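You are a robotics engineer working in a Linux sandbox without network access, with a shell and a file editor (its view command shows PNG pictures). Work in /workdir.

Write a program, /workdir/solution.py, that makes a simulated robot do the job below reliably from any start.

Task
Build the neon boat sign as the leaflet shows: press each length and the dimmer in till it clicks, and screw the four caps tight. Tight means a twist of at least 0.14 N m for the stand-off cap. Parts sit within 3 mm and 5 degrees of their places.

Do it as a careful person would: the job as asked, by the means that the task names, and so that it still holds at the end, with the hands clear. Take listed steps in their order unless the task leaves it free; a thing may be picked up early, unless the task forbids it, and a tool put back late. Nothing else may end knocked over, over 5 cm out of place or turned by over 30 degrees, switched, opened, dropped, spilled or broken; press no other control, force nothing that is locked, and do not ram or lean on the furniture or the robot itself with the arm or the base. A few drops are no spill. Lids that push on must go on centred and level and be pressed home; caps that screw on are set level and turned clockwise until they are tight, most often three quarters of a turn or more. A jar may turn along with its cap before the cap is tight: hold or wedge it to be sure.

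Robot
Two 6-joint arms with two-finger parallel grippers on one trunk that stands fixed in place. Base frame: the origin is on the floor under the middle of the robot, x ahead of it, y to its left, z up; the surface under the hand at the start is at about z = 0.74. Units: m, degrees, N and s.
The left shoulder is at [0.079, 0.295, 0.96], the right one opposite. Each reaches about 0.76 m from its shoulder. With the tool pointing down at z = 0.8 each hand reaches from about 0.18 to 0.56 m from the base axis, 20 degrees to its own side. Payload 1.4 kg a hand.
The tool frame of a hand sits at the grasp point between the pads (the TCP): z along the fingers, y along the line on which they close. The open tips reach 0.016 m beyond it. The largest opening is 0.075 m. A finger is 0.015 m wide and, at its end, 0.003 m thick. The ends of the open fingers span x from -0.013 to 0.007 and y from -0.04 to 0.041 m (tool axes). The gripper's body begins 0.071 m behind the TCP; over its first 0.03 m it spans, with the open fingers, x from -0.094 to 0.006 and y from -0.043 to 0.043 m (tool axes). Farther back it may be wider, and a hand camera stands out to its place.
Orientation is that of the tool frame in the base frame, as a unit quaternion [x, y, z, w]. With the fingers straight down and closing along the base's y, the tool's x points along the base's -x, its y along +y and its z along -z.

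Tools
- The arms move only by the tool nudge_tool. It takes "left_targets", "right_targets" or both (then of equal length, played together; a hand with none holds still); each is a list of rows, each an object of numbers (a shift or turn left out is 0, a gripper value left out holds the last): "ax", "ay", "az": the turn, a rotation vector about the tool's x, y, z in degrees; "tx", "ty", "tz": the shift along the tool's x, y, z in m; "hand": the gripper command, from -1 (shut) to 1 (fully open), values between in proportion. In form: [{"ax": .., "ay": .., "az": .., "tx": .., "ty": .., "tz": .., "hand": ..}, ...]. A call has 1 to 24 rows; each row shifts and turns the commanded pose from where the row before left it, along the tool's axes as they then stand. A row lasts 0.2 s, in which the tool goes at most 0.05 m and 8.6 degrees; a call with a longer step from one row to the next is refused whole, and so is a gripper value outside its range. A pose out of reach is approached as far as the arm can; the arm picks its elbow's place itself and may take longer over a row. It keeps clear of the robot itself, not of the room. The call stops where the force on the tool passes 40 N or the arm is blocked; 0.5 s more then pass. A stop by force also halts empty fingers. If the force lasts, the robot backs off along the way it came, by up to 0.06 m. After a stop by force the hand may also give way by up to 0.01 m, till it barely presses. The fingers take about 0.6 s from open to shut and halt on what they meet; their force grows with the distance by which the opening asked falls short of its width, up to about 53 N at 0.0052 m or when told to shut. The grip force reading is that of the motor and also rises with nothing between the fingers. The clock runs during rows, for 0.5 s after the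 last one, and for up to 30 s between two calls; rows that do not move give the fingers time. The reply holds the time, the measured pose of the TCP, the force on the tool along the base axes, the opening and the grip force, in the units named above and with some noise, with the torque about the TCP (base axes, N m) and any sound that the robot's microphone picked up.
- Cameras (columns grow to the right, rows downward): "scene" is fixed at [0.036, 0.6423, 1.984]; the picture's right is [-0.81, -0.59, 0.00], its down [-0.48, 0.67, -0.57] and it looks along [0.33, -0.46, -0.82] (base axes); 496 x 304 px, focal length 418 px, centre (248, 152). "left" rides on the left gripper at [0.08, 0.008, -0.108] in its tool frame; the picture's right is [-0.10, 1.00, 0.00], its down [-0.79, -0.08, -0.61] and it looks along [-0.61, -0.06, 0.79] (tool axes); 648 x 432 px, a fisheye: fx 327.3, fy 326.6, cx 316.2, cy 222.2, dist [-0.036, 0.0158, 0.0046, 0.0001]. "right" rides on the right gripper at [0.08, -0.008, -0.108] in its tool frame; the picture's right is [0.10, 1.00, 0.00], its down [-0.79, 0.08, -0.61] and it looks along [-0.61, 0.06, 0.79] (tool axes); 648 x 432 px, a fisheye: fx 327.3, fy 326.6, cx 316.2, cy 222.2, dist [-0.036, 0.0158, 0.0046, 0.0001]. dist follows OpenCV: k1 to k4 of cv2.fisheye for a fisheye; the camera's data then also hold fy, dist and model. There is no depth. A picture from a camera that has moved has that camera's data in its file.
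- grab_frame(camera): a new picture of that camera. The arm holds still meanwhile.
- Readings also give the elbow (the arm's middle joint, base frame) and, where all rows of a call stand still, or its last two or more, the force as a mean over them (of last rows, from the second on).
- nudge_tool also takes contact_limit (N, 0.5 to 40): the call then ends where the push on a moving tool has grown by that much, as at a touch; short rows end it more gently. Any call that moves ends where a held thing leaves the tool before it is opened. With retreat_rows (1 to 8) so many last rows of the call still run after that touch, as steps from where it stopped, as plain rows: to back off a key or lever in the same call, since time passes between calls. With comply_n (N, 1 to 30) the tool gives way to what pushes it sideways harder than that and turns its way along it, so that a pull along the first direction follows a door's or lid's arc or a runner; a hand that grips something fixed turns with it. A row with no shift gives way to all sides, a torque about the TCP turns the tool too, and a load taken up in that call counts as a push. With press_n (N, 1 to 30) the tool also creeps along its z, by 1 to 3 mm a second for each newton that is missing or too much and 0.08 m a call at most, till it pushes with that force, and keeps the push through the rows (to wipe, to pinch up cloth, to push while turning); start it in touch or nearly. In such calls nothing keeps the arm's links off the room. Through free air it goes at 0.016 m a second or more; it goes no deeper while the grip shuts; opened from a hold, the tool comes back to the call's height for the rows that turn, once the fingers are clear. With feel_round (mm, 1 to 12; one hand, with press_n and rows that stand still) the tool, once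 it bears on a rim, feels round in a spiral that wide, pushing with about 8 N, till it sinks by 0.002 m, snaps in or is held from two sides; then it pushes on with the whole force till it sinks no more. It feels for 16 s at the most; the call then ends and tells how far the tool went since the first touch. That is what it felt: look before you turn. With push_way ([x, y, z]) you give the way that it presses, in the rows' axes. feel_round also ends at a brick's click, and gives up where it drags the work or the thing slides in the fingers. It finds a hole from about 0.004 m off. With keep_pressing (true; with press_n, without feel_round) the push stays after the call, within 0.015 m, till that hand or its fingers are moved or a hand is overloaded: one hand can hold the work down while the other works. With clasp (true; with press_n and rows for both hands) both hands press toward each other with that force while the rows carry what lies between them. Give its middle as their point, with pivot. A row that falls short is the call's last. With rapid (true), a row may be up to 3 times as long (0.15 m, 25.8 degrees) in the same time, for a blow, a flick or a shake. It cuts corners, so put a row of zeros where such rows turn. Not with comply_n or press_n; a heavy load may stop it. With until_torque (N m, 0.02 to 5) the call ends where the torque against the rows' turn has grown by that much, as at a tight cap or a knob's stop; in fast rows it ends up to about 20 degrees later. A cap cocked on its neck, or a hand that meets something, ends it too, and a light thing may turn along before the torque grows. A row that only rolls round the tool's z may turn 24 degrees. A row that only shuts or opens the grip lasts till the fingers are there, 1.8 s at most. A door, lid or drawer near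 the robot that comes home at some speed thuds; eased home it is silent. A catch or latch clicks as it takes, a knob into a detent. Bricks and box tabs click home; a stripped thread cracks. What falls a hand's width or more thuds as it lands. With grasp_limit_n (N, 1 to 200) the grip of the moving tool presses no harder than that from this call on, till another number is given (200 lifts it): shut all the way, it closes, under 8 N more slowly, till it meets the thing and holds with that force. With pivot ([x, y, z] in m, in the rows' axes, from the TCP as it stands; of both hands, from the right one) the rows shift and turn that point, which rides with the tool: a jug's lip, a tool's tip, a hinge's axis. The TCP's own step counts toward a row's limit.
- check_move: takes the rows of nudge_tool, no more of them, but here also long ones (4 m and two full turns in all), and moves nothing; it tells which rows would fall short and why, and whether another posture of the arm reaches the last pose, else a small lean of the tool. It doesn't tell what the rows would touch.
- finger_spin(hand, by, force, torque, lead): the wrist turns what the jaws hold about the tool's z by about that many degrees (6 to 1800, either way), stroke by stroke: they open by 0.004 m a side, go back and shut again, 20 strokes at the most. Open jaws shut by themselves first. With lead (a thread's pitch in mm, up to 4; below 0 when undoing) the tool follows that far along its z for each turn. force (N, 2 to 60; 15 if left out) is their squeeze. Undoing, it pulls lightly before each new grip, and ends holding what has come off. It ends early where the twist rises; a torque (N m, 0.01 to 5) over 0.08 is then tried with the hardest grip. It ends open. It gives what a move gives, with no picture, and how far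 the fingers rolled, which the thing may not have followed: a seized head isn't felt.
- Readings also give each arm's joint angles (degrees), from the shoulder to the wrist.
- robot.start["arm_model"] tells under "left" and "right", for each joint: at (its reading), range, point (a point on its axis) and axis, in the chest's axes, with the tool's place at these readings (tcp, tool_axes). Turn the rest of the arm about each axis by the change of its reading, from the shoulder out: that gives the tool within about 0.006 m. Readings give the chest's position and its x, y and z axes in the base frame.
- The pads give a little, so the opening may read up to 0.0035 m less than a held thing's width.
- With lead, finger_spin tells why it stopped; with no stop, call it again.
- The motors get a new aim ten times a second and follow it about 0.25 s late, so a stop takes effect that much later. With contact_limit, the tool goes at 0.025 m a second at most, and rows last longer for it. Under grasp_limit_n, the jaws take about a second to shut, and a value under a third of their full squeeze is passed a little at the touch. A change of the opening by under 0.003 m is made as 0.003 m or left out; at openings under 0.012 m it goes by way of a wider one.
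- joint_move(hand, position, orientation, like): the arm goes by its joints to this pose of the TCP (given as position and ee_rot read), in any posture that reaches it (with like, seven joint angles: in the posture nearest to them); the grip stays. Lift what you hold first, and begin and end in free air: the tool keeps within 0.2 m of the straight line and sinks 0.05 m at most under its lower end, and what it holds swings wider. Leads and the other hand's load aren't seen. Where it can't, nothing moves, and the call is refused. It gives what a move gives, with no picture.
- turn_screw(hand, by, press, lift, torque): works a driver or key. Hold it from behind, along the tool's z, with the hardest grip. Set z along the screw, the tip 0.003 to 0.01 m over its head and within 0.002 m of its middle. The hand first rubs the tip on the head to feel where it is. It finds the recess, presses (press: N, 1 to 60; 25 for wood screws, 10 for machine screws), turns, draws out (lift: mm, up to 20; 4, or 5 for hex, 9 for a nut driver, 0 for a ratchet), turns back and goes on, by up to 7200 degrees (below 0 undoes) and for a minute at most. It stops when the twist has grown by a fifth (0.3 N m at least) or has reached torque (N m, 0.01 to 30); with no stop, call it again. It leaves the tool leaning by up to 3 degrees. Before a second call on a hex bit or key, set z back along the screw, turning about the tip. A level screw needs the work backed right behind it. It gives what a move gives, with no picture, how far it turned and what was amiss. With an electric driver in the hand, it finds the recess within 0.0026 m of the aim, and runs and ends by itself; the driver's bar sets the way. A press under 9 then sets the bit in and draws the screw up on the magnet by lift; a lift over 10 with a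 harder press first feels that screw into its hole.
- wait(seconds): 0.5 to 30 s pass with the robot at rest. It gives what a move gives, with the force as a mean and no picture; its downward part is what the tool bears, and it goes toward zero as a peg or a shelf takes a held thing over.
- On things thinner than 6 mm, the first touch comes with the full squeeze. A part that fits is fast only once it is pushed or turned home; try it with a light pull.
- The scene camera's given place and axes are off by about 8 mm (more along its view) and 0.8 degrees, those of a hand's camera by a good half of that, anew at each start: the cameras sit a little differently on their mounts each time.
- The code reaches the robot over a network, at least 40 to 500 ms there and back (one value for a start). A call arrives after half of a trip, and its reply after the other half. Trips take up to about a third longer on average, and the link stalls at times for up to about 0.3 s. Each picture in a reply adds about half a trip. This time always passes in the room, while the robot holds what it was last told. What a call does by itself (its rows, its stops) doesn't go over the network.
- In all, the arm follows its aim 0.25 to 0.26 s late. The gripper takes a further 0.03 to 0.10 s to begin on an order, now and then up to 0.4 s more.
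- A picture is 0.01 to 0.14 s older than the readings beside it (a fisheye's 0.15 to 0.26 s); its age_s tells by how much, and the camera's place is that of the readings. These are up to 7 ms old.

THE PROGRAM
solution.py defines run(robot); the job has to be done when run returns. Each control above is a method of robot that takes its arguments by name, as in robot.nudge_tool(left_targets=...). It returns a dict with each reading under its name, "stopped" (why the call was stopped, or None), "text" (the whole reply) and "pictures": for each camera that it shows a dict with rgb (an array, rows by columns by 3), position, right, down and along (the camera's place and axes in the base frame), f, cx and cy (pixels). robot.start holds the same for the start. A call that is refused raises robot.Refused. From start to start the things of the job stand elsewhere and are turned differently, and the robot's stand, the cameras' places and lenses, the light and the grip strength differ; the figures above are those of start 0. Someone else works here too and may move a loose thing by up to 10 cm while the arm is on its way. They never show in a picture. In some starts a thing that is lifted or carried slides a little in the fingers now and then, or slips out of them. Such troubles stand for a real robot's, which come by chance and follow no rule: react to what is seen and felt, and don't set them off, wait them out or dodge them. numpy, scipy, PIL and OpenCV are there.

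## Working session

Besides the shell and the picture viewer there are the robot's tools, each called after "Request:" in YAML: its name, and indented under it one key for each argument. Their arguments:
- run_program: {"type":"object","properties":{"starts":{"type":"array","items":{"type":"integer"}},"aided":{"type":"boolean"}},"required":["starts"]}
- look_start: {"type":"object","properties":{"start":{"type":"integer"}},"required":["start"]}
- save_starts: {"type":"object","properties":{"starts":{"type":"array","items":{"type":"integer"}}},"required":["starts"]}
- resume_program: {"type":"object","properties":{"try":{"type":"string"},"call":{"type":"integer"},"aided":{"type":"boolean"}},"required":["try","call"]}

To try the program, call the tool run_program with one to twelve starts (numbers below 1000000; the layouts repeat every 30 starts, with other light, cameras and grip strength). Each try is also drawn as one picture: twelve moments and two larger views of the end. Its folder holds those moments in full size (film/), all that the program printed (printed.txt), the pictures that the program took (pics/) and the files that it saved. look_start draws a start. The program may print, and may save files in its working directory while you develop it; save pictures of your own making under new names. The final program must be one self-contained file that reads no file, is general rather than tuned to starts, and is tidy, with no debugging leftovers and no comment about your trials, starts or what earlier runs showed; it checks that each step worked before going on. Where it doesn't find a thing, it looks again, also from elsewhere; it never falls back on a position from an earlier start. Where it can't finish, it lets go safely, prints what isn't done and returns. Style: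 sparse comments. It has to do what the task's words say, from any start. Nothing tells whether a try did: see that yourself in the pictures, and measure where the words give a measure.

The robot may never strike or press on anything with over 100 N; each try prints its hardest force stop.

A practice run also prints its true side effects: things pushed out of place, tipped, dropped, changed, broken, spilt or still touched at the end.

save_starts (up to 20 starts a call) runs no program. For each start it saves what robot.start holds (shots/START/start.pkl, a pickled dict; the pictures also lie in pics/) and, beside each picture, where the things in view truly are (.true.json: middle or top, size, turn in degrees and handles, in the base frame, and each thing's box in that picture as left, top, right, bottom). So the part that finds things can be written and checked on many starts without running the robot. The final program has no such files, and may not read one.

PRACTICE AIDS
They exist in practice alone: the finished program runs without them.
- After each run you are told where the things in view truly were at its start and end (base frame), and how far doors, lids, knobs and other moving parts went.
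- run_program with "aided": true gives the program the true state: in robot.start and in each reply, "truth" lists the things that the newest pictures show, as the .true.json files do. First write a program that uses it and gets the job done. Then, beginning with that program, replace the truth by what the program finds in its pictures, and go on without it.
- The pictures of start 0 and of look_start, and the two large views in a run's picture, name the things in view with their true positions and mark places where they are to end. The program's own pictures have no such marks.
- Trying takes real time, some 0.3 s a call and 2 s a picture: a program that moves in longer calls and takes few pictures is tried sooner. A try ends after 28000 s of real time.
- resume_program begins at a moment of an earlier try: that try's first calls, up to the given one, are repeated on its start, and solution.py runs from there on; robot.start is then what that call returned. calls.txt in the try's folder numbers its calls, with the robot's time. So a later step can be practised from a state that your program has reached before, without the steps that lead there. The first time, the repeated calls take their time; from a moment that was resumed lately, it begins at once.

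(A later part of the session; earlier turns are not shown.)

```bash
cd /workdir; cat src/30_vision.py
```

```text
# ---------------------------------------------------------------- pictures

TABLE_RGB = np.array([76.0, 130.0, 102.0])
COLOURS = {  # hue from, to; saturation from, to; least brightness
    'table': (136, 168, 0.27, 0.54, 35), 'red': (-14, 15, 0.48, 1, 65), 'orange': (16, 41, 0.55, 1, 115),
    'yellow': (43, 72, 0.42, 1, 100), 'green': (105, 141, 0.54, 1, 65), 'blue': (196, 225, 0.58, 1, 85),
    'purple': (255, 298, 0.35, 1, 75), 'pink': (310, 348, 0.22, 0.75, 100), 'white': (0, 360, 0, 0.22, 135),
    'grey': (0, 360, 0, 0.2, 72), 'floor': (195, 235, 0.25, 0.7, 45)}


def sample(image, at):
    at = np.asarray(at, np.float32)
    if not at.size:
        return np.zeros(at.shape[:2] + image.shape[2:], np.float32)
    return cv2.remap(image, at[..., 0], at[..., 1], cv2.INTER_LINEAR)


def disc(radius):
    return cv2.getStructuringElement(cv2.MORPH_ELLIPSE, (2 * radius + 1,) * 2)


def table_gain(rgb, otherwise):
    """Channel gains that give the green table top its usual colour."""
    pixels = rgb[:340:3, ::3].reshape(-1, 3).astype(float)
    r, g, b = pixels.T
    green = (g > 1.35 * r) & (g < 2.2 * r) & (g > 1.1 * b) & (g < 1.55 * b) & (g > 60)
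    return TABLE_RGB / np.median(pixels[green], 0) if green.sum() > 600 else otherwise


def membership(hue, saturation, value, colour, shade):
    if colour == 'steel':  # it takes on the light and the colours around it
        return ((0.35 - saturation) / 0.15).clip(0, 1) * np.minimum((value - 35) / 70, (235 - value) / 45).clip(0, 1)
    if colour == 'lit':  # the lighter, the more, which sets a top off from the sides
        return (saturation < 0.2) * ((value - 60) / 120).clip(0, 1)
    low, high, pale, strong, dim = COLOURS[colour]
    tinted = ((hue - low) % 360 <= high - low) & (saturation >= pale) & (saturation <= strong)
    return tinted * np.maximum(value >= dim, shade * (value >= 0.56 * dim))


class Picture:
    def __init__(self, shot, gain, mount, opening):
        self.focal, self.centre = np.array([shot['f'], shot['fy']]), np.array([shot['cx'], shot['cy']])
        self.raw, self.gain, self.dist, self.opening = shot['rgb'], np.float32(gain), shot['dist'], opening
        self.camera, self.tool, self.masks = None, None, {}
        self.set_mount(mount)

    def rgb(self):
        return cv2.GaussianBlur(np.float32(self.raw), (0, 0), 0.7) * self.gain

    def hsv(self):
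        return cv2.cvtColor(self.rgb, cv2.COLOR_RGB2HSV)

    def shrink(self):
        """Frees the memory of all that can be computed again."""
        self.masks.clear()
        for name in ('rgb', 'hsv'):
            vars(self).pop(name, None)

    def set_mount(self, mount):
        self.mount = mount
        clear = np.zeros(self.raw.shape[:2], np.uint8)
        cv2.circle(clear, tuple(int(c) for c in self.centre), int(1.07 * self.focal[0]), 1, -1)
        slides = grid((0.008, -0.05), np.linspace(-0.062, 0.062, 5), (-0.052, -0.09))
        solids = [slides] + [finger(FINGER_RINGS[i:i + 2].reshape(-1, 3), side, self.opening)
                             for side in (1, -1) for i in range(3)]
        for solid in solids:
            cv2.fillConvexPoly(clear, cv2.convexHull(self.project(apply(inv(mount), solid)).astype(np.int32)), 0)
        self.clear = cv2.erode(clear, disc(4), borderValue=0).astype(np.float32)

    def place(self, tool):
        self.tool, self.camera = tool, tool @ self.mount

    def project(self, points):
        off = np.maximum(norm(points[..., :2]), 1e-9)
        angle = np.minimum(np.arctan2(off, points[..., 2]), 1.5)
        bent = angle * np.polyval([*self.dist[::-1], 1], angle ** 2)
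        return points[..., :2] * (bent / off)[..., None] * self.focal + self.centre

    def mask(self, colour, shade=0.0):
        """One where the picture has this colour, and the given value where it has it in shade."""
        if (colour, shade) not in self.masks:
            self.masks[colour, shade] = np.float32(membership(*np.moveaxis(self.hsv, -1, 0), colour, shade))
        return self.masks[colour, shade]

    def pixels(self, frame, points):
        return self.project(apply(inv(self.camera) @ frame, points))


def plane_points(half, step, z=0.0):
    x, y = (np.arange(-h, h + step / 2, step) for h in half)
    return np.stack(np.broadcast_arrays(x, y[:, None], z), -1)


# ---------------------------------------------------------------- fitting models to edges

def profiles(picture, to_camera, points, across, reach):
    """Pixel rows across the given points, in half-pixel steps, and a pixel's size at each."""
    at, across = apply(to_camera, points), across @ to_camera[:3, :3].T
    size = norm(at) / picture.focal[0]
    steps = np.arange(-2 * reach, 2 * reach + 1) / 2
    return picture.project(at[:, None] + (across * size[:, None])[:, None] * steps[:, None]), size, steps


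def summit(strength, choice, steps):
    rows, best = np.arange(len(choice)), choice.argmax(1).clip(2, len(steps) - 3)
    a, b, c = (strength[rows, best + d] for d in (-2, 0, 2))
    return steps[best] + np.clip(0.5 * (a - c) / np.minimum(a - 2 * b + c, -1e-6), -0.75, 0.75), choice[rows, best]


def measure_edges(picture, to_camera, points, across, reach, inside, clear):
    """Finds, across each point, where a mask ends. Gives offsets (px), pixel sizes, found and visible."""
    at, size, steps = profiles(picture, to_camera, points, across, reach + 3)
    rgb, member, free = sample(picture.rgb, at), sample(inside, at), sample(clear, at)
    strength, steps = norm(rgb[:, 6:-2] - rgb[:, 2:-6]), steps[4:-4]
    gate = (member[:, :-8] - member[:, 8:]).clip(0) * free[:, :-8] * free[:, 8:]
    offset, score = summit(strength, np.minimum(strength, 30 + strength / 4) * gate * (1 - 0.3 * (steps / reach) ** 2), steps)
    return offset, size, score > 10, free[:, len(steps) // 2:len(steps) // 2 + 9].min(1) > 0.5


def measure_lines(picture, to_camera, points, across, reach, widths, clear):
    """The same for thin light lines of the given apparent widths."""
    at, size, steps = profiles(picture, to_camera, points, across, reach + 14)
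    grey, free = sample(picture.rgb, at).min(-1), sample(clear, at)
    half = np.clip(np.rint(widths / size), 2, 11).astype(int)[:, None]
    rows, columns = np.arange(len(points))[:, None], np.arange(24, len(steps) - 24)
    left, right = grey[rows, columns - 2 * half], grey[rows, columns + 2 * half]
    strength = sum(grey[rows, columns + k * (half // 2)] for k in (-1, 0, 1)) / 3 - (left + right) / 2
    gate = (abs(left - right) < 0.5 * strength) * free[rows, columns - 2 * half] * free[rows, columns + 2 * half]
    offset, score = summit(strength, np.minimum(strength, 20 + strength / 4) * gate, steps[columns])
    visible = (free[:, len(steps) // 2] > 0.5) & (widths / size > 1.2)
    return offset, size, (score > 11) & visible, visible


def variances(spreads):
    return np.diag(np.r_[spreads[:3], np.radians(spreads[3:])] ** 2)


class Fit:
    """Refines a pose on measured edges. The guess is trusted as far as the spreads (m, degrees, or a covariance) about
    the pivot say. Glare may move all edges outward alike, by about the swell (px)."""

    def __init__(self, measure, guess, spreads, reaches, pivot=(0, 0, 0), start=None, swell=0.001):
        prior = np.eye(7) / swell ** 2
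        prior[:6, :6] = np.linalg.inv(spreads if np.ndim(spreads) == 2 else variances(spreads))
        about = pose(None, pivot)
        self.pose = guess if start is None else start
        for reach in reaches:
            points, across, offset, size, found, visible, trust = (np.concatenate(c) for c in zip(*measure(self.pose, reach)))
            jac = (np.c_[across, np.cross(points - pivot, across), size] / size[:, None])[found]
            away, step = np.r_[untwist(inv(guess @ about) @ self.pose @ about), 0], np.zeros(7)
            for scale in (reach, reach / 2, reach / 4, reach / 4):
                weight = trust[found] / (1 + ((offset[found] - jac @ step) / scale) ** 2) ** 2
                information = jac.T @ (jac * weight[:, None])
                step = np.linalg.solve(information + prior, jac.T @ (weight * offset[found]) - prior @ away)
            self.pose = self.pose @ about @ twist(step[:6]) @ inv(about)
        miss = np.full(len(offset), 9.0)
        miss[found] = abs(offset[found] - jac @ step)
        self.count, self.visible = int((miss < 1.2).sum()), int((visible | found).sum())
        self.share = self.count / max(self.visible, 1)
        self.misfit = np.mean(np.minimum(miss[visible | found], 2) ** 2) if self.visible else 4.0
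        self.information, self.covariance = information[:6, :6], np.linalg.inv(information + prior)[:6, :6]
        self.swell=step[6] #dbg
        self.surprise = (away + step) @ prior @ (away + step)


def outline_in(picture, frame, shape):
    eye = apply(inv(frame), picture.camera[:3, 3])
    if shape.name in TOPS and not is_raised(frame):  # its sides take on the table's colour, so only its top stands out
        rim, along = TOPS[shape.name]
        return rim, unit(np.cross(along, eye - rim)), np.select([rim[:, 0] < -0.0245, rim[:, 0] > 0.0245], [1, 2])
    return shape.outline(eye)


def shape_edges(picture, frame, shape, reach, clear=None):
    to_camera = inv(picture.camera) @ frame
    points, across, _ = outline_in(picture, frame, shape)
    clear = picture.clear if clear is None else clear
    colour, shade = (shape.colour, 0.45) if is_raised(frame) else ('lit' if shape.name == 'dimmer' else shape.colour, 0.7)
    found = measure_edges(picture, to_camera, points, across, reach, picture.mask(colour, shade), clear)
    return points, across, *found, np.ones(len(points))


def fit_shape(pictures, shape, guess, spreads, reaches, pivot=(0, 0, 0), start=None):
    return Fit(lambda frame, reach: [shape_edges(p, frame, shape, reach) for p in pictures],
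               guess, spreads, reaches, pivot, start, 0.5)


def fit_mount(hand, pictures):
    """Finds the camera's true place on the hand from the outline of the fingers."""
    def outline(picture):
        points, across = [], []
        for corners, side in zip(FINGER_CORNERS, (SIDE[hand], -SIDE[hand])):
            c = finger(corners, side, picture.opening)
            for a, b, count, ends in ((0, 1, 2, 0.3), (1, 2, 7, 0.1), (2, 3, 10, 0.12), (5, 4, 14, 0.08)):
                at = c[a] + np.linspace(ends, 1 - ends, count)[:, None] * (c[b] - c[a])
                points.append(at)
                across.append(side * unit(np.cross(c[b] - c[a], at - eye)))
        return np.concatenate(points), np.concatenate(across)

    def backdrop(picture):
        return picture.mask('table') + picture.mask('floor') * (picture.hsv[..., 2] > 80)

    def measure(to_camera, reach):
        for p, (points, across) in zip(pictures, outlines):
            found = measure_edges(p, to_camera, points, across, reach, 1 - backdrop(p), np.ones_like(p.clear))
            yield points, across, *found, np.ones(len(points))

    eye, nominal = MOUNT[hand][:3, 3], inv(MOUNT[hand])
    outlines = [outline(p) for p in pictures]
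    sideways = np.arange(-10.5, 11, 1.5)
    shifts, score = grid(sideways, sideways, np.arange(-24, 25, 3)) @ nominal[:3, :3] * MM, 0
    for p, (points, across) in zip(pictures, outlines):
        outer, inner = (sample(backdrop(p), p.project(apply(nominal, points + side * across + shifts[:, None])))
                        for side in (MM, -MM))
        score = score + (outer - inner).sum(1)
    fit = Fit(measure, nominal, (0.006,) * 3 + (0.35,) * 3, (6, 4, 3, 3), eye,
              nominal @ pose(None, shifts[score.argmax()]))
    log('mount',hand,fit.count,fit.share,np.sqrt(np.diag(fit.covariance))*S6,untwist(fit.pose@MOUNT[hand])*S6) #dbg
    return inv(fit.pose) if fit.count > 80 else None


# ---------------------------------------------------------------- seeing the board

def printed_lines(places):
    lines = [apply(p.seat, p.shape.line[1:-1]) * (1, 1, 0) for p in places if p.state == 'empty' and p.shape.width < 0.013]
    lines = [resample(line, 0.005) for line in lines] or [np.zeros((2, 3))]
    return np.concatenate(lines), np.concatenate([tangents(line) for line in lines])


def board_rim():
    t = np.linspace(-0.95, 0.95, 30)
    sides = [(np.c_[t, t * 0 + s], (0, s, 0)) for s in (1, -1)] + [(np.c_[t * 0 + s, t], (s, 0, 0)) for s in (1, -1)]
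    points = np.concatenate([at * (BOARD_HALF - 0.0005) for at, _ in sides])
    return np.c_[points, np.zeros(len(points))], np.repeat([out for _, out in sides], len(t), 0).astype(float)


def covered(picture, solids):
    """The picture's clear pixels, less those behind the given (pose, shape) pairs."""
    clear = picture.clear.astype(np.uint8)
    for frame, shape in solids:
        rings = picture.pixels(frame, shape.rings).astype(np.int32)
        for pair in zip(rings, rings[1:]):
            cv2.fillConvexPoly(clear, cv2.convexHull(np.concatenate(pair)), 0)
    return cv2.erode(clear, disc(2)).astype(np.float32)


def fit_board(picture, places, guess, spreads, reaches, held=(), start=None):
    lines, along = printed_lines(places)
    rim, outward = board_rim()
    solids = [(p.seat, p.shape) for p in places if p.state == 'seated' and p.shape.width < 0.013]
    solids += [(p.seat, STUD) for p in places if p.state == 'empty' and p.shape.name == 'cap']
    cores = np.concatenate([apply(seat, shape.core) for seat, shape in solids] + [np.zeros((0, 3))])
    clear = covered(picture, held)
    bare = covered(picture, [*held, *[(guess @ p.seat, p.shape) for p in places if p.state != 'empty']])

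    def measure(frame, reach):
        to_camera = inv(picture.camera) @ frame
        eye = inv(to_camera)[:3, 3]
        across = unit(np.cross(along, lines - eye))
        widths = 0.003 * abs(np.sum(across * np.cross(UP, along), 1))
        yield lines, across, *measure_lines(picture, to_camera, lines, across, reach, widths, bare), np.full(len(lines), 2.0)
        far = np.sum((eye - rim) * outward, 1) < 0
        across = unit(np.cross(np.cross(UP, outward), eye - rim))[far]
        offset, size, found, visible = measure_edges(picture, to_camera, rim[far], across, reach, 1 - picture.mask('table'), bare)
        yield rim[far], across, offset, size, found, visible & (eye[2] > 0.3 * norm(eye - rim[far])), np.full(far.sum(), 0.4)
        for seat, shape in solids:
            points, across, offset, size, found, visible, trust = shape_edges(picture, frame @ seat, shape, reach, clear)
            points, across = apply(seat, points), across @ seat[:3, :3].T
            free, mirrored = in_view(eye, points + 0.0015 * across, cores), across[:, 2] < -0.5
            yield points, across, offset, size, found & free, visible & free & ~mirrored, trust * (1.0 if shape is STUD else 0.4)

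    return Fit(measure, guess, spreads, reaches, apply(inv(guess), picture.tool[:3, 3]), start)


def best_match(image, anchors, patterns, weights):
    """Lays each pattern of weighted points (in cells) at each anchor; gives the best score and anchor of each."""
    flat = np.array([1, image.shape[1]])
    anchors, patterns = np.rint(anchors).astype(int), np.rint(patterns).astype(int)
    scores = np.array([image.take((anchors @ flat)[:, None] + p, mode='clip') @ np.float32(weights) for p in patterns @ flat])
    return scores.max(1), anchors[scores.argmax(1)]


def spun(points, yaws):
    return apply(pose(turn(2, np.asarray(yaws, float))), points)[..., :2]


def align_board(picture, places, guess):
    """Slides, turns and scales the pattern of lines and parts till it lies on the picture."""
    step, half = 0.002, np.array([0.28, 0.24])
    at = picture.pixels(guess, plane_points(half, step))
    light = cv2.morphologyEx(sample(picture.hsv[..., 2], at), cv2.MORPH_TOPHAT, disc(5))
    image = cv2.GaussianBlur(np.minimum(light, 30) * sample(picture.clear, at), (0, 0), 1.3)
    points = np.concatenate([apply(p.seat, p.shape.line[::2]) for p in places])
    scales, yaws = grid(np.arange(0.88, 1.13, 0.04), np.arange(-6, 7, 2)).T
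    scores, cells = best_match(image, half / step + grid(*[np.arange(-24, 25, 2)] * 2),
                               spun(points, yaws) * scales[:, None, None] / step, np.ones(len(points)))
    best, eye = scores.argmax(), apply(inv(guess), picture.camera[:3, 3])
    return guess @ pose(turn(2, yaws[best]), eye + (np.r_[cells[best] * step - half, 0] - eye) / scales[best])


def find_board_near(picture, places, guesses):
    fits = [fit_board(picture, places, align_board(picture, places, g), (0.03,) * 3 + (5,) * 3, (10, 8, 6, 4, 3, 3))
            for g in guesses]
    best = max(fits, key=lambda f: f.count)
    return best if best.count > 90 and best.share > 0.6 else None


def search_board(picture, places):
    """Looks for the board anywhere on the table; gives its fit or None."""
    step, half, middle = 0.012, np.array([0.48, 0.66]), flat_pose(0.45, 0, BOARD_Z, 0)
    at = picture.pixels(middle, plane_points(half, step))
    dark = ((picture.hsv[..., 2] < 85) & (picture.mask('table') + picture.mask('floor') == 0)).astype(np.float32)
    image = sample(cv2.blur((dark - picture.mask('table')) * picture.clear, (7, 7)), at)
    points, yaws = plane_points((0.21, 0.165), 0.03).reshape(-1, 3), np.arange(0, 180, 5)
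    outside = (abs(points[:, :2]) - BOARD_HALF).max(1)
    scores, cells = best_match(image, grid(np.arange(20, 61), np.arange(20, 91)), spun(points, yaws) / step,
                               -np.sign(outside.round(3)))
    crosswise = abs((yaws - yaws[scores.argmax()]) % 180 - 90) < 45
    for best in (scores.argmax(), np.where(crosswise, scores, -np.inf).argmax()):
        fit = find_board_near(picture, places, [middle @ flat_pose(*cells[best] * step - half, 0, yaws[best] + about)
                                                for about in (0, 180)])
        if fit:
            return fit
    return None


# ---------------------------------------------------------------- seeing the parts

TABLE = flat_pose(0.5, 0, TABLE_Z, 0)
TABLE_HALF, CELL = (0.42, 0.84), 0.003
STRAY_Z = BOARD_Z + 0.007
WIDE = (16, 10, 6, 4, 3)


class Thing:
    """A loose part: from how far away it was seen, the places that it does not fit, and how often it has been moved."""

    def __init__(self, shape, frame, distance=0.6):
        self.shape, self.pose, self.distance = shape, settled(frame), distance
        self.foot_known, self.misfits, self.carries = False, [], 0


def is_raised(frame):
    return frame[2, 3] > TABLE_Z + 0.012


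def settled(frame):
    return frame if is_raised(frame) else flat_pose(*frame[:2, 3], TABLE_Z, yaw_of(frame))


@functools.cache
def pattern(shape):
    """Points on a part (weight 1) and around it (negative), from the middle of its line, for a number of yaws."""
    points = plane_points((shape.radius + 0.012,) * 2, 0.002).reshape(-1, 3)
    away = norm(points[:, None] - shape.line).min(1) - shape.width / 2
    if shape.width > 0.025:
        away = np.maximum(away, abs(points[:, 0]) - shape.line[-1, 0])
    inside, around = points[away < -0.001][::5], points[abs(away - 0.009) < 0.002][::5]
    anchor = shape.line[len(shape.line) // 2]
    yaws = np.arange(0, 1 if len(shape.line) == 1 else 360 // len(shape.turns), 7.5)
    return (yaws, spun(anchor[None], yaws)[:, 0], spun(np.r_[inside, around] - anchor, yaws) / CELL,
            np.r_[np.ones(len(inside)), np.full(len(around), -0.5)])


def fit_resting(picture, shape, guess, reaches=(8, 5, 3, 3)):
    """Fits a loose part in each way that it may rest: on its foot, a straight one on either side, a cap on its top or rim."""
    def fit(shape, yaw=0):
        return shape, fit_shape([picture], shape, guess @ pose(turn(2, yaw)), spreads, reaches)

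    shape, height = shape.upright, 0.001 + 0.007 * norm(guess[:3, 3] - picture.camera[:3, 3])
    spreads = (0.02, 0.02, 0.006, 8, 8, 20) if is_raised(guess) else (0.02, 0.02, height, 0.3, 0.3, 20)
    ways = [fit(shape)]
    if shape.on_side:
        ways += [fit(shape.on_side, yaw) for yaw in (0, 180)]
    if shape.name == 'cap' and shows_hole(picture, ways[0][1].pose):
        ways[0] = shape.upturned, ways[0][1]
    return ways


def shows_hole(picture, frame):
    """Whether a cap has its dark hole on top."""
    rim = TOPS['cap'][0]
    inner, outer = (np.median(sample(picture.hsv[..., 2], picture.pixels(frame, rim[None] * (r, r, 1)))) for r in (0.1, 0.6))
    return inner < 0.7 * outer


def likeliest(ways, expected=None):
    return min(ways, key=lambda way: way[1].misfit * (0.55 if way[0] is expected else 1))


def shows_crease(picture, shape, frame):
    """Whether a length on its side has the sharp edge of its foot where this pose puts it."""
    to_camera, edge = inv(picture.camera) @ frame, shape.line[1:-1] + (0, 0.0075, 0.012)
    across = unit(np.cross(inv(to_camera)[:3, 3] - edge, (1, 0, 0)))
    light = np.median(sample(picture.rgb.sum(-1), profiles(picture, to_camera, edge, across, 3)[0]), 0)
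    log('  crease %.2f'%np.log(light[:-6] / light[6:]).max()) #dbg
    return (light[:-6] / light[6:]).max() > 1.25


def top_view(picture, height):
    """Where the cells of the table top lie in the picture, and which of them it shows well."""
    points = apply(shifted(TABLE, height * UP), plane_points(TABLE_HALF, CELL))
    at = picture.pixels(np.eye(4), points)
    rays = picture.camera[:3, 3] - points
    distance = norm(rays)
    return at, sample(picture.clear, at) * (distance < 0.6) * (rays[..., 2] > 0.4 * distance)


def tint(shape):
    return 'grey' if shape.colour in ('white', 'steel') else shape.colour


def find_parts(picture, shapes, skip, level=TABLE_Z):
    """The parts that the picture shows whole at this level, outside the cells to be skipped."""
    at, clear = top_view(picture, level - TABLE_Z + 0.008)
    things = []
    for colour in sorted({tint(s) for s in shapes}):
        kinds = [s for s in shapes if tint(s) == colour]
        member = sample(picture.mask(colour), at) * clear * ~skip
        table = sample(picture.mask('table') if level == TABLE_Z else 1 - picture.mask(colour), at) * clear
        image = np.float32(member - table)
        blobs = cv2.morphologyEx(np.uint8(member > 0.5), cv2.MORPH_OPEN, np.ones((2, 2), np.uint8))
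        count, labels, boxes, _ = cv2.connectedComponentsWithStats(blobs)
        for label in range(1, count):
            x, y, w, h, area = boxes[label]
            if area > 1500 or table[max(y - 3, 0):y + h + 3, max(x - 3, 0):x + w + 3].sum() < 2 * (w + h):
                continue
            blob = cv2.dilate(np.uint8(labels[y:y + h, x:x + w] == label), disc(1))
            cells = np.argwhere(blob)[:, ::-1] + (x, y)
            for _ in range(3):
                thing = (image[cells[:, 1], cells[:, 0]] > 0.5).sum() > 20 and match_blob(picture, kinds, image, cells, level)
                if not thing:
                    break
                things.append(thing)
                line = apply(inv(TABLE) @ thing.pose, thing.shape.line)[:, :2]
                cells = cells[norm(cells[:, None] * CELL - TABLE_HALF - line).min(1) > thing.shape.width / 2 + 0.012]
    return things


def match_blob(picture, kinds, image, cells, level):
    """Explains a blob, or a piece of it, by the kind of part that fits best."""
    matches = []
    for shape in kinds:
        yaws, anchors, points, weights = pattern(shape)
        scores, at = best_match(image, cells[::1 + len(cells) // 150], points, weights)
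        best = scores.argmax()
        if scores[best] > 0.55 * abs(weights).sum():
            x, y = TABLE[:2, 3] + at[best] * CELL - TABLE_HALF - anchors[best]
            matches.append((scores[best], shape, flat_pose(x, y, level, yaws[best])))
    for _, shape, guess in sorted(matches, key=lambda m: -m[0])[:2]:
        shape, fit = likeliest(fit_resting(picture, shape, guess))
        if abs(fit.pose[2, 3] - level) < (0.016 if is_raised(guess) else 0.009) and is_whole(picture, shape, fit.pose):
            return Thing(shape, fit.pose, norm(fit.pose[:3, 3] - picture.camera[:3, 3]))
    return None


def is_whole(picture, shape, frame):
    """Whether the part's outline shows all round; on the open table, at both its ends too."""
    _, _, offset, _, found, _, _ = shape_edges(picture, frame, shape, 3)
    good, end = found & (abs(offset) < 1.5), outline_in(picture, frame, shape)[2]
    if is_raised(frame):
        return good.mean() > 0.6
    return good.mean() > (0.87 if shape.name == 'cap' else 0.7) and all(good[end == e].sum() >= 0.55 * (end == e).sum() for e in (1, 2))


def coverage(picture, shape, frame):
    """Along a part at this pose: how many points the picture shows, and how many of them in the part's colour."""
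    points = shape.rings[-1] * (0.6, 0.6, 1) if shape.name == 'cap' else shape.line + 0.013 * UP
    at = picture.pixels(frame, points[None])
    clear = sample(picture.clear, at) > 0.9
    return np.array([clear.sum(), (sample(picture.mask(tint(shape)), at)[clear] > 0.5).sum()])
```

```bash
cd /workdir; cat src/60_plan.py; grep -E "VIEW|TIPPED|swing" runs/033_start60/log.txt | cut -c1-300
```

```text
# ---------------------------------------------------------------- planning grasps

PITCHES = (-30, -15, 0, 12, 24, 33, 41, 47, 52)
ROLLS, SKEWS = (0, -7, 7, -13, 13, -20, 20), (0, -16, 16, -30, 30, -40, 40, -49, 49, -57, 57)  # for parts that lie awkwardly
PAD = np.array([(x, 0, z) for x, z in grid(np.arange(-20, 6.5, 0.5), np.arange(0, 16.1, 0.5)) if x > -4.5 - 0.9 * (16 - z)]) * MM
GAP = 0.0045  # between an open finger and the part
HOVER = 0.04
SHORT = 0.045  # lengths up to this may be seated by their ends
EASY_ROLL = 3.2  # the cost up to which a length is rolled where it lies
BY_ENDS = 0.5
RAKING = 6  # what a rake costs at least
SPREAD = np.linspace(0.013, 0.063, 6)  # openings by which one finger draws a length from its side onto its foot


def grip_sites(shape, askew):
    """Where a part can be gripped: points, the headings of the pads there, the spans between them, and the room to an end."""
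    if len(shape.line) == 1:
        count = 15 if shape.name == 'cap' else 1
        return np.zeros((count, 3)), 12 * np.arange(count), np.full(count, shape.width), np.ones(count)
    line = resample(shape.line, 0.002)
    picks = np.unique(np.linspace(2, len(line) - 3, min(len(line) - 4, 19 if askew else 25)).round().astype(int))
    headings = np.degrees(np.arctan2(*tangents(line)[picks, 1::-1].T))
    sites = line[picks], headings, np.full(len(picks), shape.width), 0.002 * np.minimum(picks, len(line) - 1 - picks)
    if 0 < shape.length < (0.055 if askew else SHORT):
        ends = np.outer((0, -1, 1), (0, 0.3 * shape.width - 0.0002, 0)), [90] * 3, [shape.length] * 3, [1] * 3
        return [np.concatenate([across, lengthwise[:1 + 2 * askew]]) for across, lengthwise in zip(sites, ends)]
    return sites


def lowest_pad(pitch):
    """How far ahead of the tool's origin the lower part of a pad lies, and how far below it the pad ends."""
    pad = PAD @ (turn(1, -pitch) @ DOWN).T
    return pad[pad[:, 2] < pad[:, 2].min() + 0.0065, 0].mean(), -pad[:, 2].min()


class Grasps:
    """Tool poses in a part's frame, before and after the fingers have squared it up, with openings and costs."""

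    def __init__(self, shape, askew=False):
        rolls, skews = (ROLLS, SKEWS if len(shape.line) > 1 else (0,)) if askew else ((0,), (0,))
        pitches = PITCHES + (28, 37, 44, 50, 54) * askew
        tips = (0.0025, 0.0058) if shape.radius < 0.04 else (0.0025,)
        sites = grip_sites(shape, askew)
        site, about, pitch, roll, skew, tip = grid(range(len(sites[0])), (0, 180), pitches, rolls, skews, tips).T
        sites, headings, span, room = (a[site.astype(int)] for a in sites)
        by_ends = span > shape.width
        roll, skew = roll * np.sqrt(0.012 / span), np.where(by_ends, 0.3 * skew, skew)
        slant, sine, cosine = np.sin(np.radians(abs(roll))), np.sin(np.radians(abs(skew))), np.cos(np.radians(skew))
        across = (span + np.where(pitch > 30, 0.018, 0.011) * sine) / cosine
        opening = np.round(across + 2 * GAP, 3)
        high = tip > 0.0055
        tip = np.maximum(tip + 0.002 * by_ends, 0.0012 + (GAP + 0.0027) * slant)
        bite = shape.height - tip - across * slant  # of the upper finger
        ahead, below = np.array([*map(lowest_pad, pitches)])[(pitch[:, None] == pitches).argmax(1)].T
        rise = (tip + across / 2 * slant - 0.007) / np.cos(np.radians(roll)) + below
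        centre = pose(turn(2, headings), sites + 0.007 * UP)
        hand = pose(turn(2, about)) @ pose(turn(1, -pitch) @ DOWN, np.c_[-ahead, 0 * rise, rise])
        cost = (((pitch - 5) / 38) ** 2 + 2 * (pitch > 50) + high + (skew / np.where(pitch > 30, 12, 14)) ** 2 + (roll / 9) ** 2
                + 3 * (bite < 0.0045) + (norm(sites - shape.centre) / 0.06) ** 2)
        end_on = (by_ends.any() and not askew) * ((pitch - 20).clip(0) / 12) ** 2  # the camera then sees little of it
        cost += np.where(by_ends, BY_ENDS + 2 * sites.any(1) + (skew / 7) ** 2, grip_flaws(shape, sites) + end_on)
        sound = (bite > (0.0028 if shape.name == 'cap' else 0.004)) & (room > across / 2 * sine + 0.003) & (opening < WIDE_OPEN)
        self.tools, self.squared = (centre @ pose(turn(2, skew) @ turn(0, roll)) @ hand)[sound], (centre @ hand)[sound]
        self.sites, self.opening, self.cost = sites[sound], opening[sound], cost[sound]


def grip_flaws(shape, sites):
    """Costs for gripping in a tight bend or at the very end."""
    if len(shape.line) == 1:
        return 0
    line, (sites, back) = resample(shape.line, 0.002), np.unique(sites, axis=0, return_inverse=True)
    near = norm(sites[:, None] - line) < 0.008
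    along = tangents(line)
    bend = np.array([angle_between(along[n][0], along[n][-1]) for n in near])
    return ((bend / 40) ** 2 + 0.25 * (8 - near.sum(1)).clip(0) ** 1.5)[back.ravel()]


grasps_for = functools.lru_cache(4)(Grasps)


@functools.cache
def touches_for(shape):
    """Poses in which one fingertip lies on a length's upper side, near its foot, and leaves it room to roll."""
    about, skew, pitch, roll, along = grid((0, 180), (0, -15, 15, -30, 30), (-15, 0, 12, 24), (0, 8, 16), (-0.3, 0, 0.3)).T
    rot = turn(2, skew) @ turn(0, -roll) @ turn(2, about) @ turn(1, -pitch) @ DOWN
    points = apply(pose(rot), np.where(about[:, None, None], *(finger(FINGER_POINTS, side, SPREAD[0]) for side in (-1, 1))))
    flat, early, late = (points @ turn(0, -angle)[:, 2] for angle in (0, 20, 60))
    rows, corner = np.arange(len(rot)), early.argmin(1)
    clear = (flat.min(1) > flat[rows, corner] - 0.001) & (late.min(1) > late[rows, corner] - 0.001)
    spots = np.c_[along * shape.line[-1, 0], np.tile((0.0018, 0.012), (len(rot), 1))]
    cost = ((pitch - 5) / 38) ** 2 + (skew / 25) ** 2 + ((roll - 6) / 12) ** 2 + 2 * abs(along)
    return pose(rot, spots - points[rows, corner])[clear], cost[clear]


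@functools.cache
def pokes_for(shape, pitches=PITCHES):
    """Poses, openings and costs for pressing a part about its middle: with shut fingertips, or one at each end of a chord."""
    sites = []
    for a, b in itertools.combinations_with_replacement(shape.line[1:-1], 2):
        span, off = norm(b - a), norm((a + b) / 2 - shape.centre)
        if off < 0.025 if span == 0 else off < 0.005 and shape.width + 0.008 < span < WIDE_OPEN + 0.003:
            headings = np.degrees(np.arctan2(*(b - a)[1::-1])) + np.array([90, 270]) if span else np.arange(0, 360, 20)
            sites += [(*(a + b)[:2] / 2, heading, max(round(span - 0.003, 3), 0), off) for heading in headings]
    (x, y, heading, opening, off), pitch = np.repeat(sites, len(pitches), 0).T, np.tile(pitches, len(sites))
    hands = pose(turn(1, -np.array(pitches)) @ DOWN)
    hands[:, :3, 3] = [-p[p[:, 2] < p[:, 2].min() + 0.0005].mean(0) for p in apply(hands, fingers(0))]
    tools = flat_pose(x, y, shape.height, heading) @ np.tile(hands, (len(sites), 1, 1))
    return tools, opening, (pitch / 30) ** 2 + (off / 0.006) ** 2 + (opening / 0.06) ** 2


def weakness(arm, tools, wanted):
    """A cost for poses in which the arm cannot press hard."""
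    cost, slants = np.zeros(wanted.shape), grid(*[(-0.15, 0, 0.15)] * 2, (-1,))
    cost[wanted] = 0.2 * arm.pushes(arm.sagged_joints(tools[wanted]), tools[wanted][:, :3, 3], 30, STEADY_LEAD, slants)[1].min(-1)
    return cost


def strain(arm, tools, lift=HOVER):
    """A cost for joints near their limits and a hand near the body, at the poses or above them; infinite out of reach."""
    cost = 0
    for q in (arm.sagged_joints(tools), arm.sagged_joints(shifted(tools, lift * UP))):
        margin = np.nan_to_num(np.minimum(q - arm.low, arm.high - q), nan=-1)
        near = np.sum((1 - margin / (12, 12, 28, 12, 12, 12)).clip(0) ** 2, -1)
        room = np.where(margin.min(-1) > 3, 1.0, 0.0)
        close = (room > 0) & (tools[..., 0, 3] < 0.36)
        room[close] = off_body(arm.hand, q[close])
        cost = np.maximum(cost, np.where(room > 0, 4 * near + (q[..., 5] / 130) ** 2 + (4 - room / 0.007).clip(0) ** 2, np.inf))
    return cost


def clearances(relief, arm, tools, openings, wanted):
    """The hand's clearance at the wanted poses, each with its opening."""
    room = np.full(wanted.shape, -1.0)
    openings = np.broadcast_to(openings, wanted.shape)
    for opening in np.unique(openings[wanted]):
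        chosen = wanted & (openings == opening)
        room[chosen] = relief.clearance(arm, tools[chosen], opening)
    return room


def rate(relief, arm, tools, openings):
    cost = strain(arm, tools)
    return np.where(clearances(relief, arm, tools, openings, np.isfinite(cost)) > 0.0005, cost, np.inf)


def rate_seats(bench, relief, arm, place, holds):
    """For tool poses in the part's frame: the cost of seating it, the part's pose there, and how far short of home it stays."""
    shape = place.shape
    yaw, lean = grid(shape.turns, (0, -5, 5, -10, 10, -16, 16, -23, 23) if shape.on_side else (0,)).T
    slope = np.sin(np.radians(lean))
    seats = bench.board @ place.seat @ pose(turn(2, yaw)) @ pose(turn(0, lean), np.c_[0 * slope, 3 * slope, 6 * abs(slope)] * MM)
    tools = seats @ holds[:, None]
    cost = strain(arm, tools) + 0.8 * (lean != 0) + (lean / 6) ** 2
    room = np.minimum(*(clearances(relief, arm, tools, shape.span(holds)[:, None] + gap, np.isfinite(cost)) for gap in (0, 0.006)))
    short = (0.0008 - room).clip(0)
    cost = np.where(short < 0.0075, cost + (short > 0) + (short / 0.004) ** 2 + weakness(arm, tools, short < 0.0075), np.inf)
    best = cost.argmin(1)
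    rows = np.arange(len(holds))
    return cost[rows, best], seats[best], short[rows, best]


def lever(shape, sites):
    """A cost for grips far from a part's middle, which tilt it when it is pressed."""
    off = norm(sites - shape.centre)
    return (off ** 2 - off.min() ** 2) / 0.014 ** 2


def repeats(failed, arm, holds):
    """A cost for holds like those that have failed."""
    gaps = [untwist(inv(move.hold) @ holds) / np.repeat((0.02, 0.4), 3) for move in failed if move.arm is arm]
    return sum(1.5 * np.exp(-norm(gap) ** 2) for gap in gaps)


def diverse(cost, grasps, count):
    """Indices of cheap grasps that differ from one another."""
    chosen, cost = [], cost.copy()
    while len(chosen) < count and np.isfinite(cost.min()):
        chosen.append(cost.argmin())
        alike = np.einsum('ij,nij->n', grasps.tools[chosen[-1], :3, :3], grasps.tools[:, :3, :3]) > 2.9
        cost[alike] += 1.5
        cost[chosen[-1]] = np.inf
    return chosen


def set_down(shape, hold, tip=0):
    """The tool's pose, from a spot on the table, at which the held part (tipped by pitching the hand) or a finger meets it."""
    tipped = pose(Rotation.from_rotvec(-np.radians(tip) * hold[:3, 1]).as_matrix()) @ pose(None, -shape.height / 2 * UP)
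    points = apply(tipped, np.r_[shape.points, apply(hold, fingers(shape.span(hold) + 0.003))])
    return shifted(tipped @ hold, -points[:, 2].min() * UP)


def homeward(arm, frame):
    return (arm_root(arm.hand) - frame[:3, 3]) * (1, 1, 0)


class Move:
    """What an arm is to do with a part: 'seat' it, 'roll' it onto its foot, 'carry' it to a spot on the table,
    'rake' it nearer, 'flip' it over, or press it home, by a 'poke' or a 'regrip'."""

    def __init__(self, kind, cost, arm, thing, hold, squared=None, opening=0, spot=None):
        self.kind, self.cost, self.arm, self.thing = kind, cost, arm, thing
        self.hold, self.squared, self.opening, self.spot = hold, squared, opening, spot
        self.origin = thing and thing.pose[:3, 3]


def cheapest(moves):
    return min((move for move in moves if move and np.isfinite(move.cost)), key=lambda move: move.cost, default=None)


def plan_press(bench, arms, place, failed):
    """Plans how to press a part that lies loose in its place; each kind of move that has failed counts against it."""
    shape, relief, moves = place.shape, Relief(bench), []
    grasps = grasps_for(shape)
    kinds = {'poke': pokes_for(shape), 'regrip': (grasps.tools, grasps.opening - 0.002, grasps.cost + lever(shape, grasps.sites) + 3)}
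    for arm, (kind, (holds, openings, cost)) in itertools.product(arms, kinds.items()):
        tools = bench.board @ place.seat @ holds
        cost = cost + rate(relief, arm, shifted(tools, (kind == 'poke') * MM * UP), openings) + repeats(failed, arm, holds)
        cost += weakness(arm, tools, np.isfinite(cost)) + sum(1.5 + (move.arm is arm) for move in failed if move.kind == kind)
        moves.append(Move(kind, cost.min(), arm, None, holds[cost.argmin()], opening=openings[cost.argmin()]))
    return cheapest(moves)


class Planner:
    """Plans the next move that brings a loose part to its place."""

    def __init__(self, bench, arms, thing, place, failed=()):
        self.bench, self.arms, self.thing, self.place, self.failed = bench, arms, thing, place, failed
        self.relief, self.emptied = Relief(bench), Relief(bench, thing)
        self.final = grasps_for(place.shape)
        self.seat_costs = {arm: self.final.cost + self.seating(arm) for arm in arms}

    def seating(self, arm):
        cost = rate_seats(self.bench, self.emptied, arm, self.place, self.final.tools)[0]
        return cost + lever(self.place.shape, self.final.sites) + repeats(self.failed, arm, self.final.tools)

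    def best(self):
        if self.thing.shape is not self.place.shape and self.place.shape.name == 'cap':
            return cheapest([self.flip(), self.rake()])
        if self.thing.shape is not self.place.shape:
            roll = self.roll(self.thing.pose)
            if roll and roll.cost < EASY_ROLL + 2 * self.thing.carries:
                return roll
            return cheapest([self.carry(False) or roll, self.rake()])
        direct = None if is_raised(self.thing.pose) else cheapest(map(self.direct, self.arms))
        least = min(cost.min() for cost in self.seat_costs.values())
        if direct and direct.cost < least + 3 + 2 * self.thing.carries:
            return direct
        return cheapest([direct, self.carry(True), self.rake(least + 2.5)]) or self.carry(False)

    def direct(self, arm):
        cost = rate(self.relief, arm, self.thing.pose @ self.final.tools, self.final.opening) + self.seat_costs[arm]
        best = cost.argmin()
        return Move('seat', cost[best], arm, self.thing, self.final.tools[best], self.final.squared[best], self.final.opening[best])

    def has_room(self, lies, way, length):
        swept = apply(lies, self.thing.shape.line)[:, None] + np.outer(np.arange(0, length, 0.004), way)
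        return self.emptied.room_below(self.emptied.fine, swept.reshape(-1, 3)) > -0.002 and self.bench.is_on_table(swept)

    def rake(self, later=0):
        """For a part near the end of an arm's reach: the shut fingers reach over it and draw it in."""
        lies, shape, moves = self.thing.pose, self.thing.shape, []
        arm = min(self.arms, key=lambda arm: norm(homeward(arm, lies)))
        home, sites = homeward(arm, lies), shape.line[len(shape.line) // 2 % 3::3]
        if norm(home) < 0.6 or is_raised(lies):
            return None
        site, beyond, pitch, spin = grid(range(len(sites)), shape.width / 2 + np.array([4, 8, 12, 17, 23]) * MM,
                                         (24, 35, 44, 51, 57), (0, -45, 45, -70, 70, -90, 90)).T
        sites, hands = sites[site.astype(int)], pose(turn(1, -pitch) @ DOWN @ turn(2, spin))
        points = apply(hands, fingers(0))
        hands = shifted(hands, np.c_[beyond, 0 * beyond, 0 * beyond + 0.002] - points[np.arange(len(points)), points[..., 2].argmin(1)])
        for heading in (0, -18, 18, -36, 36):
            outward = turn(2, np.degrees(np.arctan2(-home[1], -home[0])) + heading)
            length = next((d for d in (0.07, 0.055, 0.04, 0.025) if self.has_room(lies, -outward[:, 0], d + 0.022)), 0)
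            if length:
                starts, way = pose(outward, apply(lies, sites)) @ hands, -length * outward[:, 0]
                cost = (strain(arm, starts) + strain(arm, shifted(starts, way))) / 2 + repeats(self.failed, arm, inv(lies) @ starts)
                for part in (0, 0.35, 0.7, 1):
                    cost[clearances(self.emptied, arm, shifted(starts, part * way), 0, np.isfinite(cost)) < 0] = np.inf
                propped = -clearances(self.relief, arm, starts, 0, np.isfinite(cost)).clip(None, 0)  # on the part, short of the table
                cost += (np.where(propped < shape.height - 0.002, (propped / 0.005) ** 2, np.inf) + ((pitch - 30) / 20) ** 2
                         + (spin / 120) ** 2 + beyond / 0.02 + (norm(sites - shape.centre) / 0.03) ** 2
                         + (heading / 30) ** 2 + (0.07 - length) / 0.02 + RAKING + later)
                start = starts[cost.argmin()]
                moves.append(Move('rake', cost.min(), arm, self.thing, inv(lies) @ start, spot=inv(lies) @ shifted(start, way)))
        return cheapest(moves)

    def roll(self, lies):
        shape = self.thing.shape
        if not self.has_room(lies, lies[:3, 1], 0.026):
            return None
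        holds, cost = touches_for(shape)
        tools, moves = shifted(lies @ holds, -0.003 * UP), []
        cost = cost + sum(1.5 for move in self.failed if move.kind == 'roll' and norm(move.origin - lies[:3, 3]) < 0.05)
        for arm in self.arms:
            cramped = (0.27 - norm(tools[:, :2, 3] - arm_root(arm.hand)[:2])).clip(0)  # there the shoulder presses askew
            costs = cost + (cramped / 0.04) ** 2 + strain(arm, tools) + repeats(self.failed, arm, holds)
            for opening in np.arange(SPREAD[0], SPREAD[-1] + 0.006, 0.005):
                costs[clearances(self.emptied, arm, tools, opening, np.isfinite(costs)) < 0] = np.inf
            moves.append(Move('roll', costs.min(), arm, self.thing, holds[costs.argmin()], opening=SPREAD[0]))
        return cheapest(moves)

    def rolls_easily(self, lies):
        roll = self.roll(lies)
        return roll and roll.cost < EASY_ROLL - 1

    def picks(self):
        grasps = grasps_for(self.thing.shape, True)
        return [rate(self.relief, arm, self.thing.pose @ grasps.tools, grasps.opening) + grasps.cost
                + repeats(self.failed, arm, grasps.tools) for arm in self.arms]

    def flip(self):
        grasps, moves = grasps_for(self.thing.shape, True), []
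        for arm, cost in zip(self.arms, self.picks):
            best = cost.argmin()
            moves.append(Move('flip', cost[best] + 2.5, arm, self.thing, grasps.tools[best], grasps.squared[best], grasps.opening[best]))
        return cheapest(moves)

    def carry(self, last):
        """A move on the table: the last one before seating, or else one toward a handier spot."""
        shape, (spots, crowded) = self.thing.shape, self.bench.free_spots(self.thing.shape, self.thing)
        finals = [(arm, i) for arm in self.arms for i in diverse(self.seat_costs[arm], self.final, 4)]
        if not finals or not len(spots):
            return None
        if last:
            after = np.array([self.seat_costs[arm][i] + strain(arm, spots @ self.final.tools[i]) for arm, i in finals])
        else:
            root = arm_root(min(finals, key=lambda f: self.seat_costs[f[0]][f[1]])[0].hand)
            after = (abs(norm(spots[:, :2, 3] - root[:2]) - 0.36)[None] / 0.05) ** 1.5
        chance = self.thing.carries * np.random.default_rng(self.thing.carries).random(len(spots))
        worth = after.min(0) + crowded + 2 * norm(spots[:, :2, 3] - self.thing.pose[:2, 3]) + chance
        order = np.argsort(worth)[:np.isfinite(worth).sum()]
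        spots, worth, follow = spots[order], worth[order], after.argmin(0)[order]
        grasps, options = grasps_for(shape, True), []
        for arm, picks in zip(self.arms, self.picks):
            for index in diverse(picks, grasps, 4):
                hold = set_down(shape, grasps.squared[index])
                cost = picks[index] + worth + strain(arm, spots @ hold)
                options += [(cost[s], arm, index, hold, s) for s in np.argsort(cost)[:150] if np.isfinite(cost[s])]
        for cost, arm, index, hold, s in sorted(options, key=lambda o: o[0]):
            checks = [(arm, hold)] + [(a, self.final.tools[i]) for a, i in finals[follow[s]:follow[s] + last]]
            if (all(self.emptied.clearance(a, shifted(spots[s] @ h, MM * UP), shape.span(h) + 0.01) > 0 for a, h in checks)
                    and (shape is not shape.upright.on_side or self.rolls_easily(spots[s]))):
                return Move('carry', cost + 2.5, arm, self.thing, grasps.tools[index], grasps.squared[index],
                            grasps.opening[index], spots[s])
        return None


def plan_move(bench, arms, thing, place, failed):
    """The next move for a part, or one that takes a neighbour out of its way if that is a great help."""
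    move = Planner(bench, arms, thing, place, failed).best()
    cost = move.cost if move else np.inf
    neighbours = [t for t in bench.things if t is not thing and t.carries < 3 and apart(t, thing) < 0.07] if cost > 12 else []
    for other in sorted(neighbours, key=lambda other: apart(other, thing)):
        freed = Planner(bench.without(other), arms, thing, place, failed).best()
        if freed and freed.cost + 5 < cost:
            its_place = next(p for p in bench.places if p.shape is other.shape.upright)
            clearing = Planner(bench, arms, other, its_place, failed).carry(False)
            if clearing and clearing.cost < cost:
                return clearing
    return move
  swing at [ 0.34 -0.46] -90 cost 1.5
  TIPPED cap 49.00292199646971 [ 0.34 -0.46] t 124.9 []
  TIPPED standing cap 48.0 [ 0.35 -0.46] t 144.9 []
VIEW 31 [0.3451, -0.4577] -90.1 []
VIEW 32 [0.3451, -0.4577] -90.1 []
VIEW 33 [0.3451, -0.4577] -90.1 []
VIEW 34 [0.3451, -0.4577] -90.1 []
VIEW 35 [0.3451, -0.4577] -90.1 []
VIEW 36 [0.3451, -0.4577] -90.1 []
VIEW 37 [0.3451, -0.4577] -90.1 []
```

```bash
cd /workdir; cat tmp/v3.py; R=45 python3 tmp/v3.py "033_start60:30/31@.345,-.458,.75/32@.345,-.458,.75/33@.345,-.458,.75/34@.345,-.458,.75/35@.345,-.458,.75/36@.345,-.458,.75/37@.345,-.458,.75"; python3 -c "
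import cv2;print(cv2.imread('tmp/m.png').shape)"
```

```text
exec(open('/workdir/dev/an.py').read())
# crops around a world point or the fingertips: RUN:pic[@x,y,z]
ims=[]
for a in sys.argv[1:]:
    d,ns=a.split(':');shots,_=load_run(d)
    for n in ns.split('/'):
        n,_,at=n.partition('@');s=shots[int(n)];p=pic(s)
        pt=np.array(eval(at),float) if at else apply(s['tool'],(0,0,0.014))
        u,v=p.pixels(np.eye(4),pt[None])[0]
        r=int(os.environ.get('R',50));im=cv2.getRectSubPix(p.bgr,(2*r,2*r),(float(u),float(v)))
        im=cv2.resize(im,(300,300),interpolation=cv2.INTER_CUBIC)[::-1,::-1].copy();cv2.putText(im,d[9:]+' '+n,(4,14),0,.5,(0,255,255),1);ims.append(im)
sheet(ims,4)
(600, 1200, 3)
```

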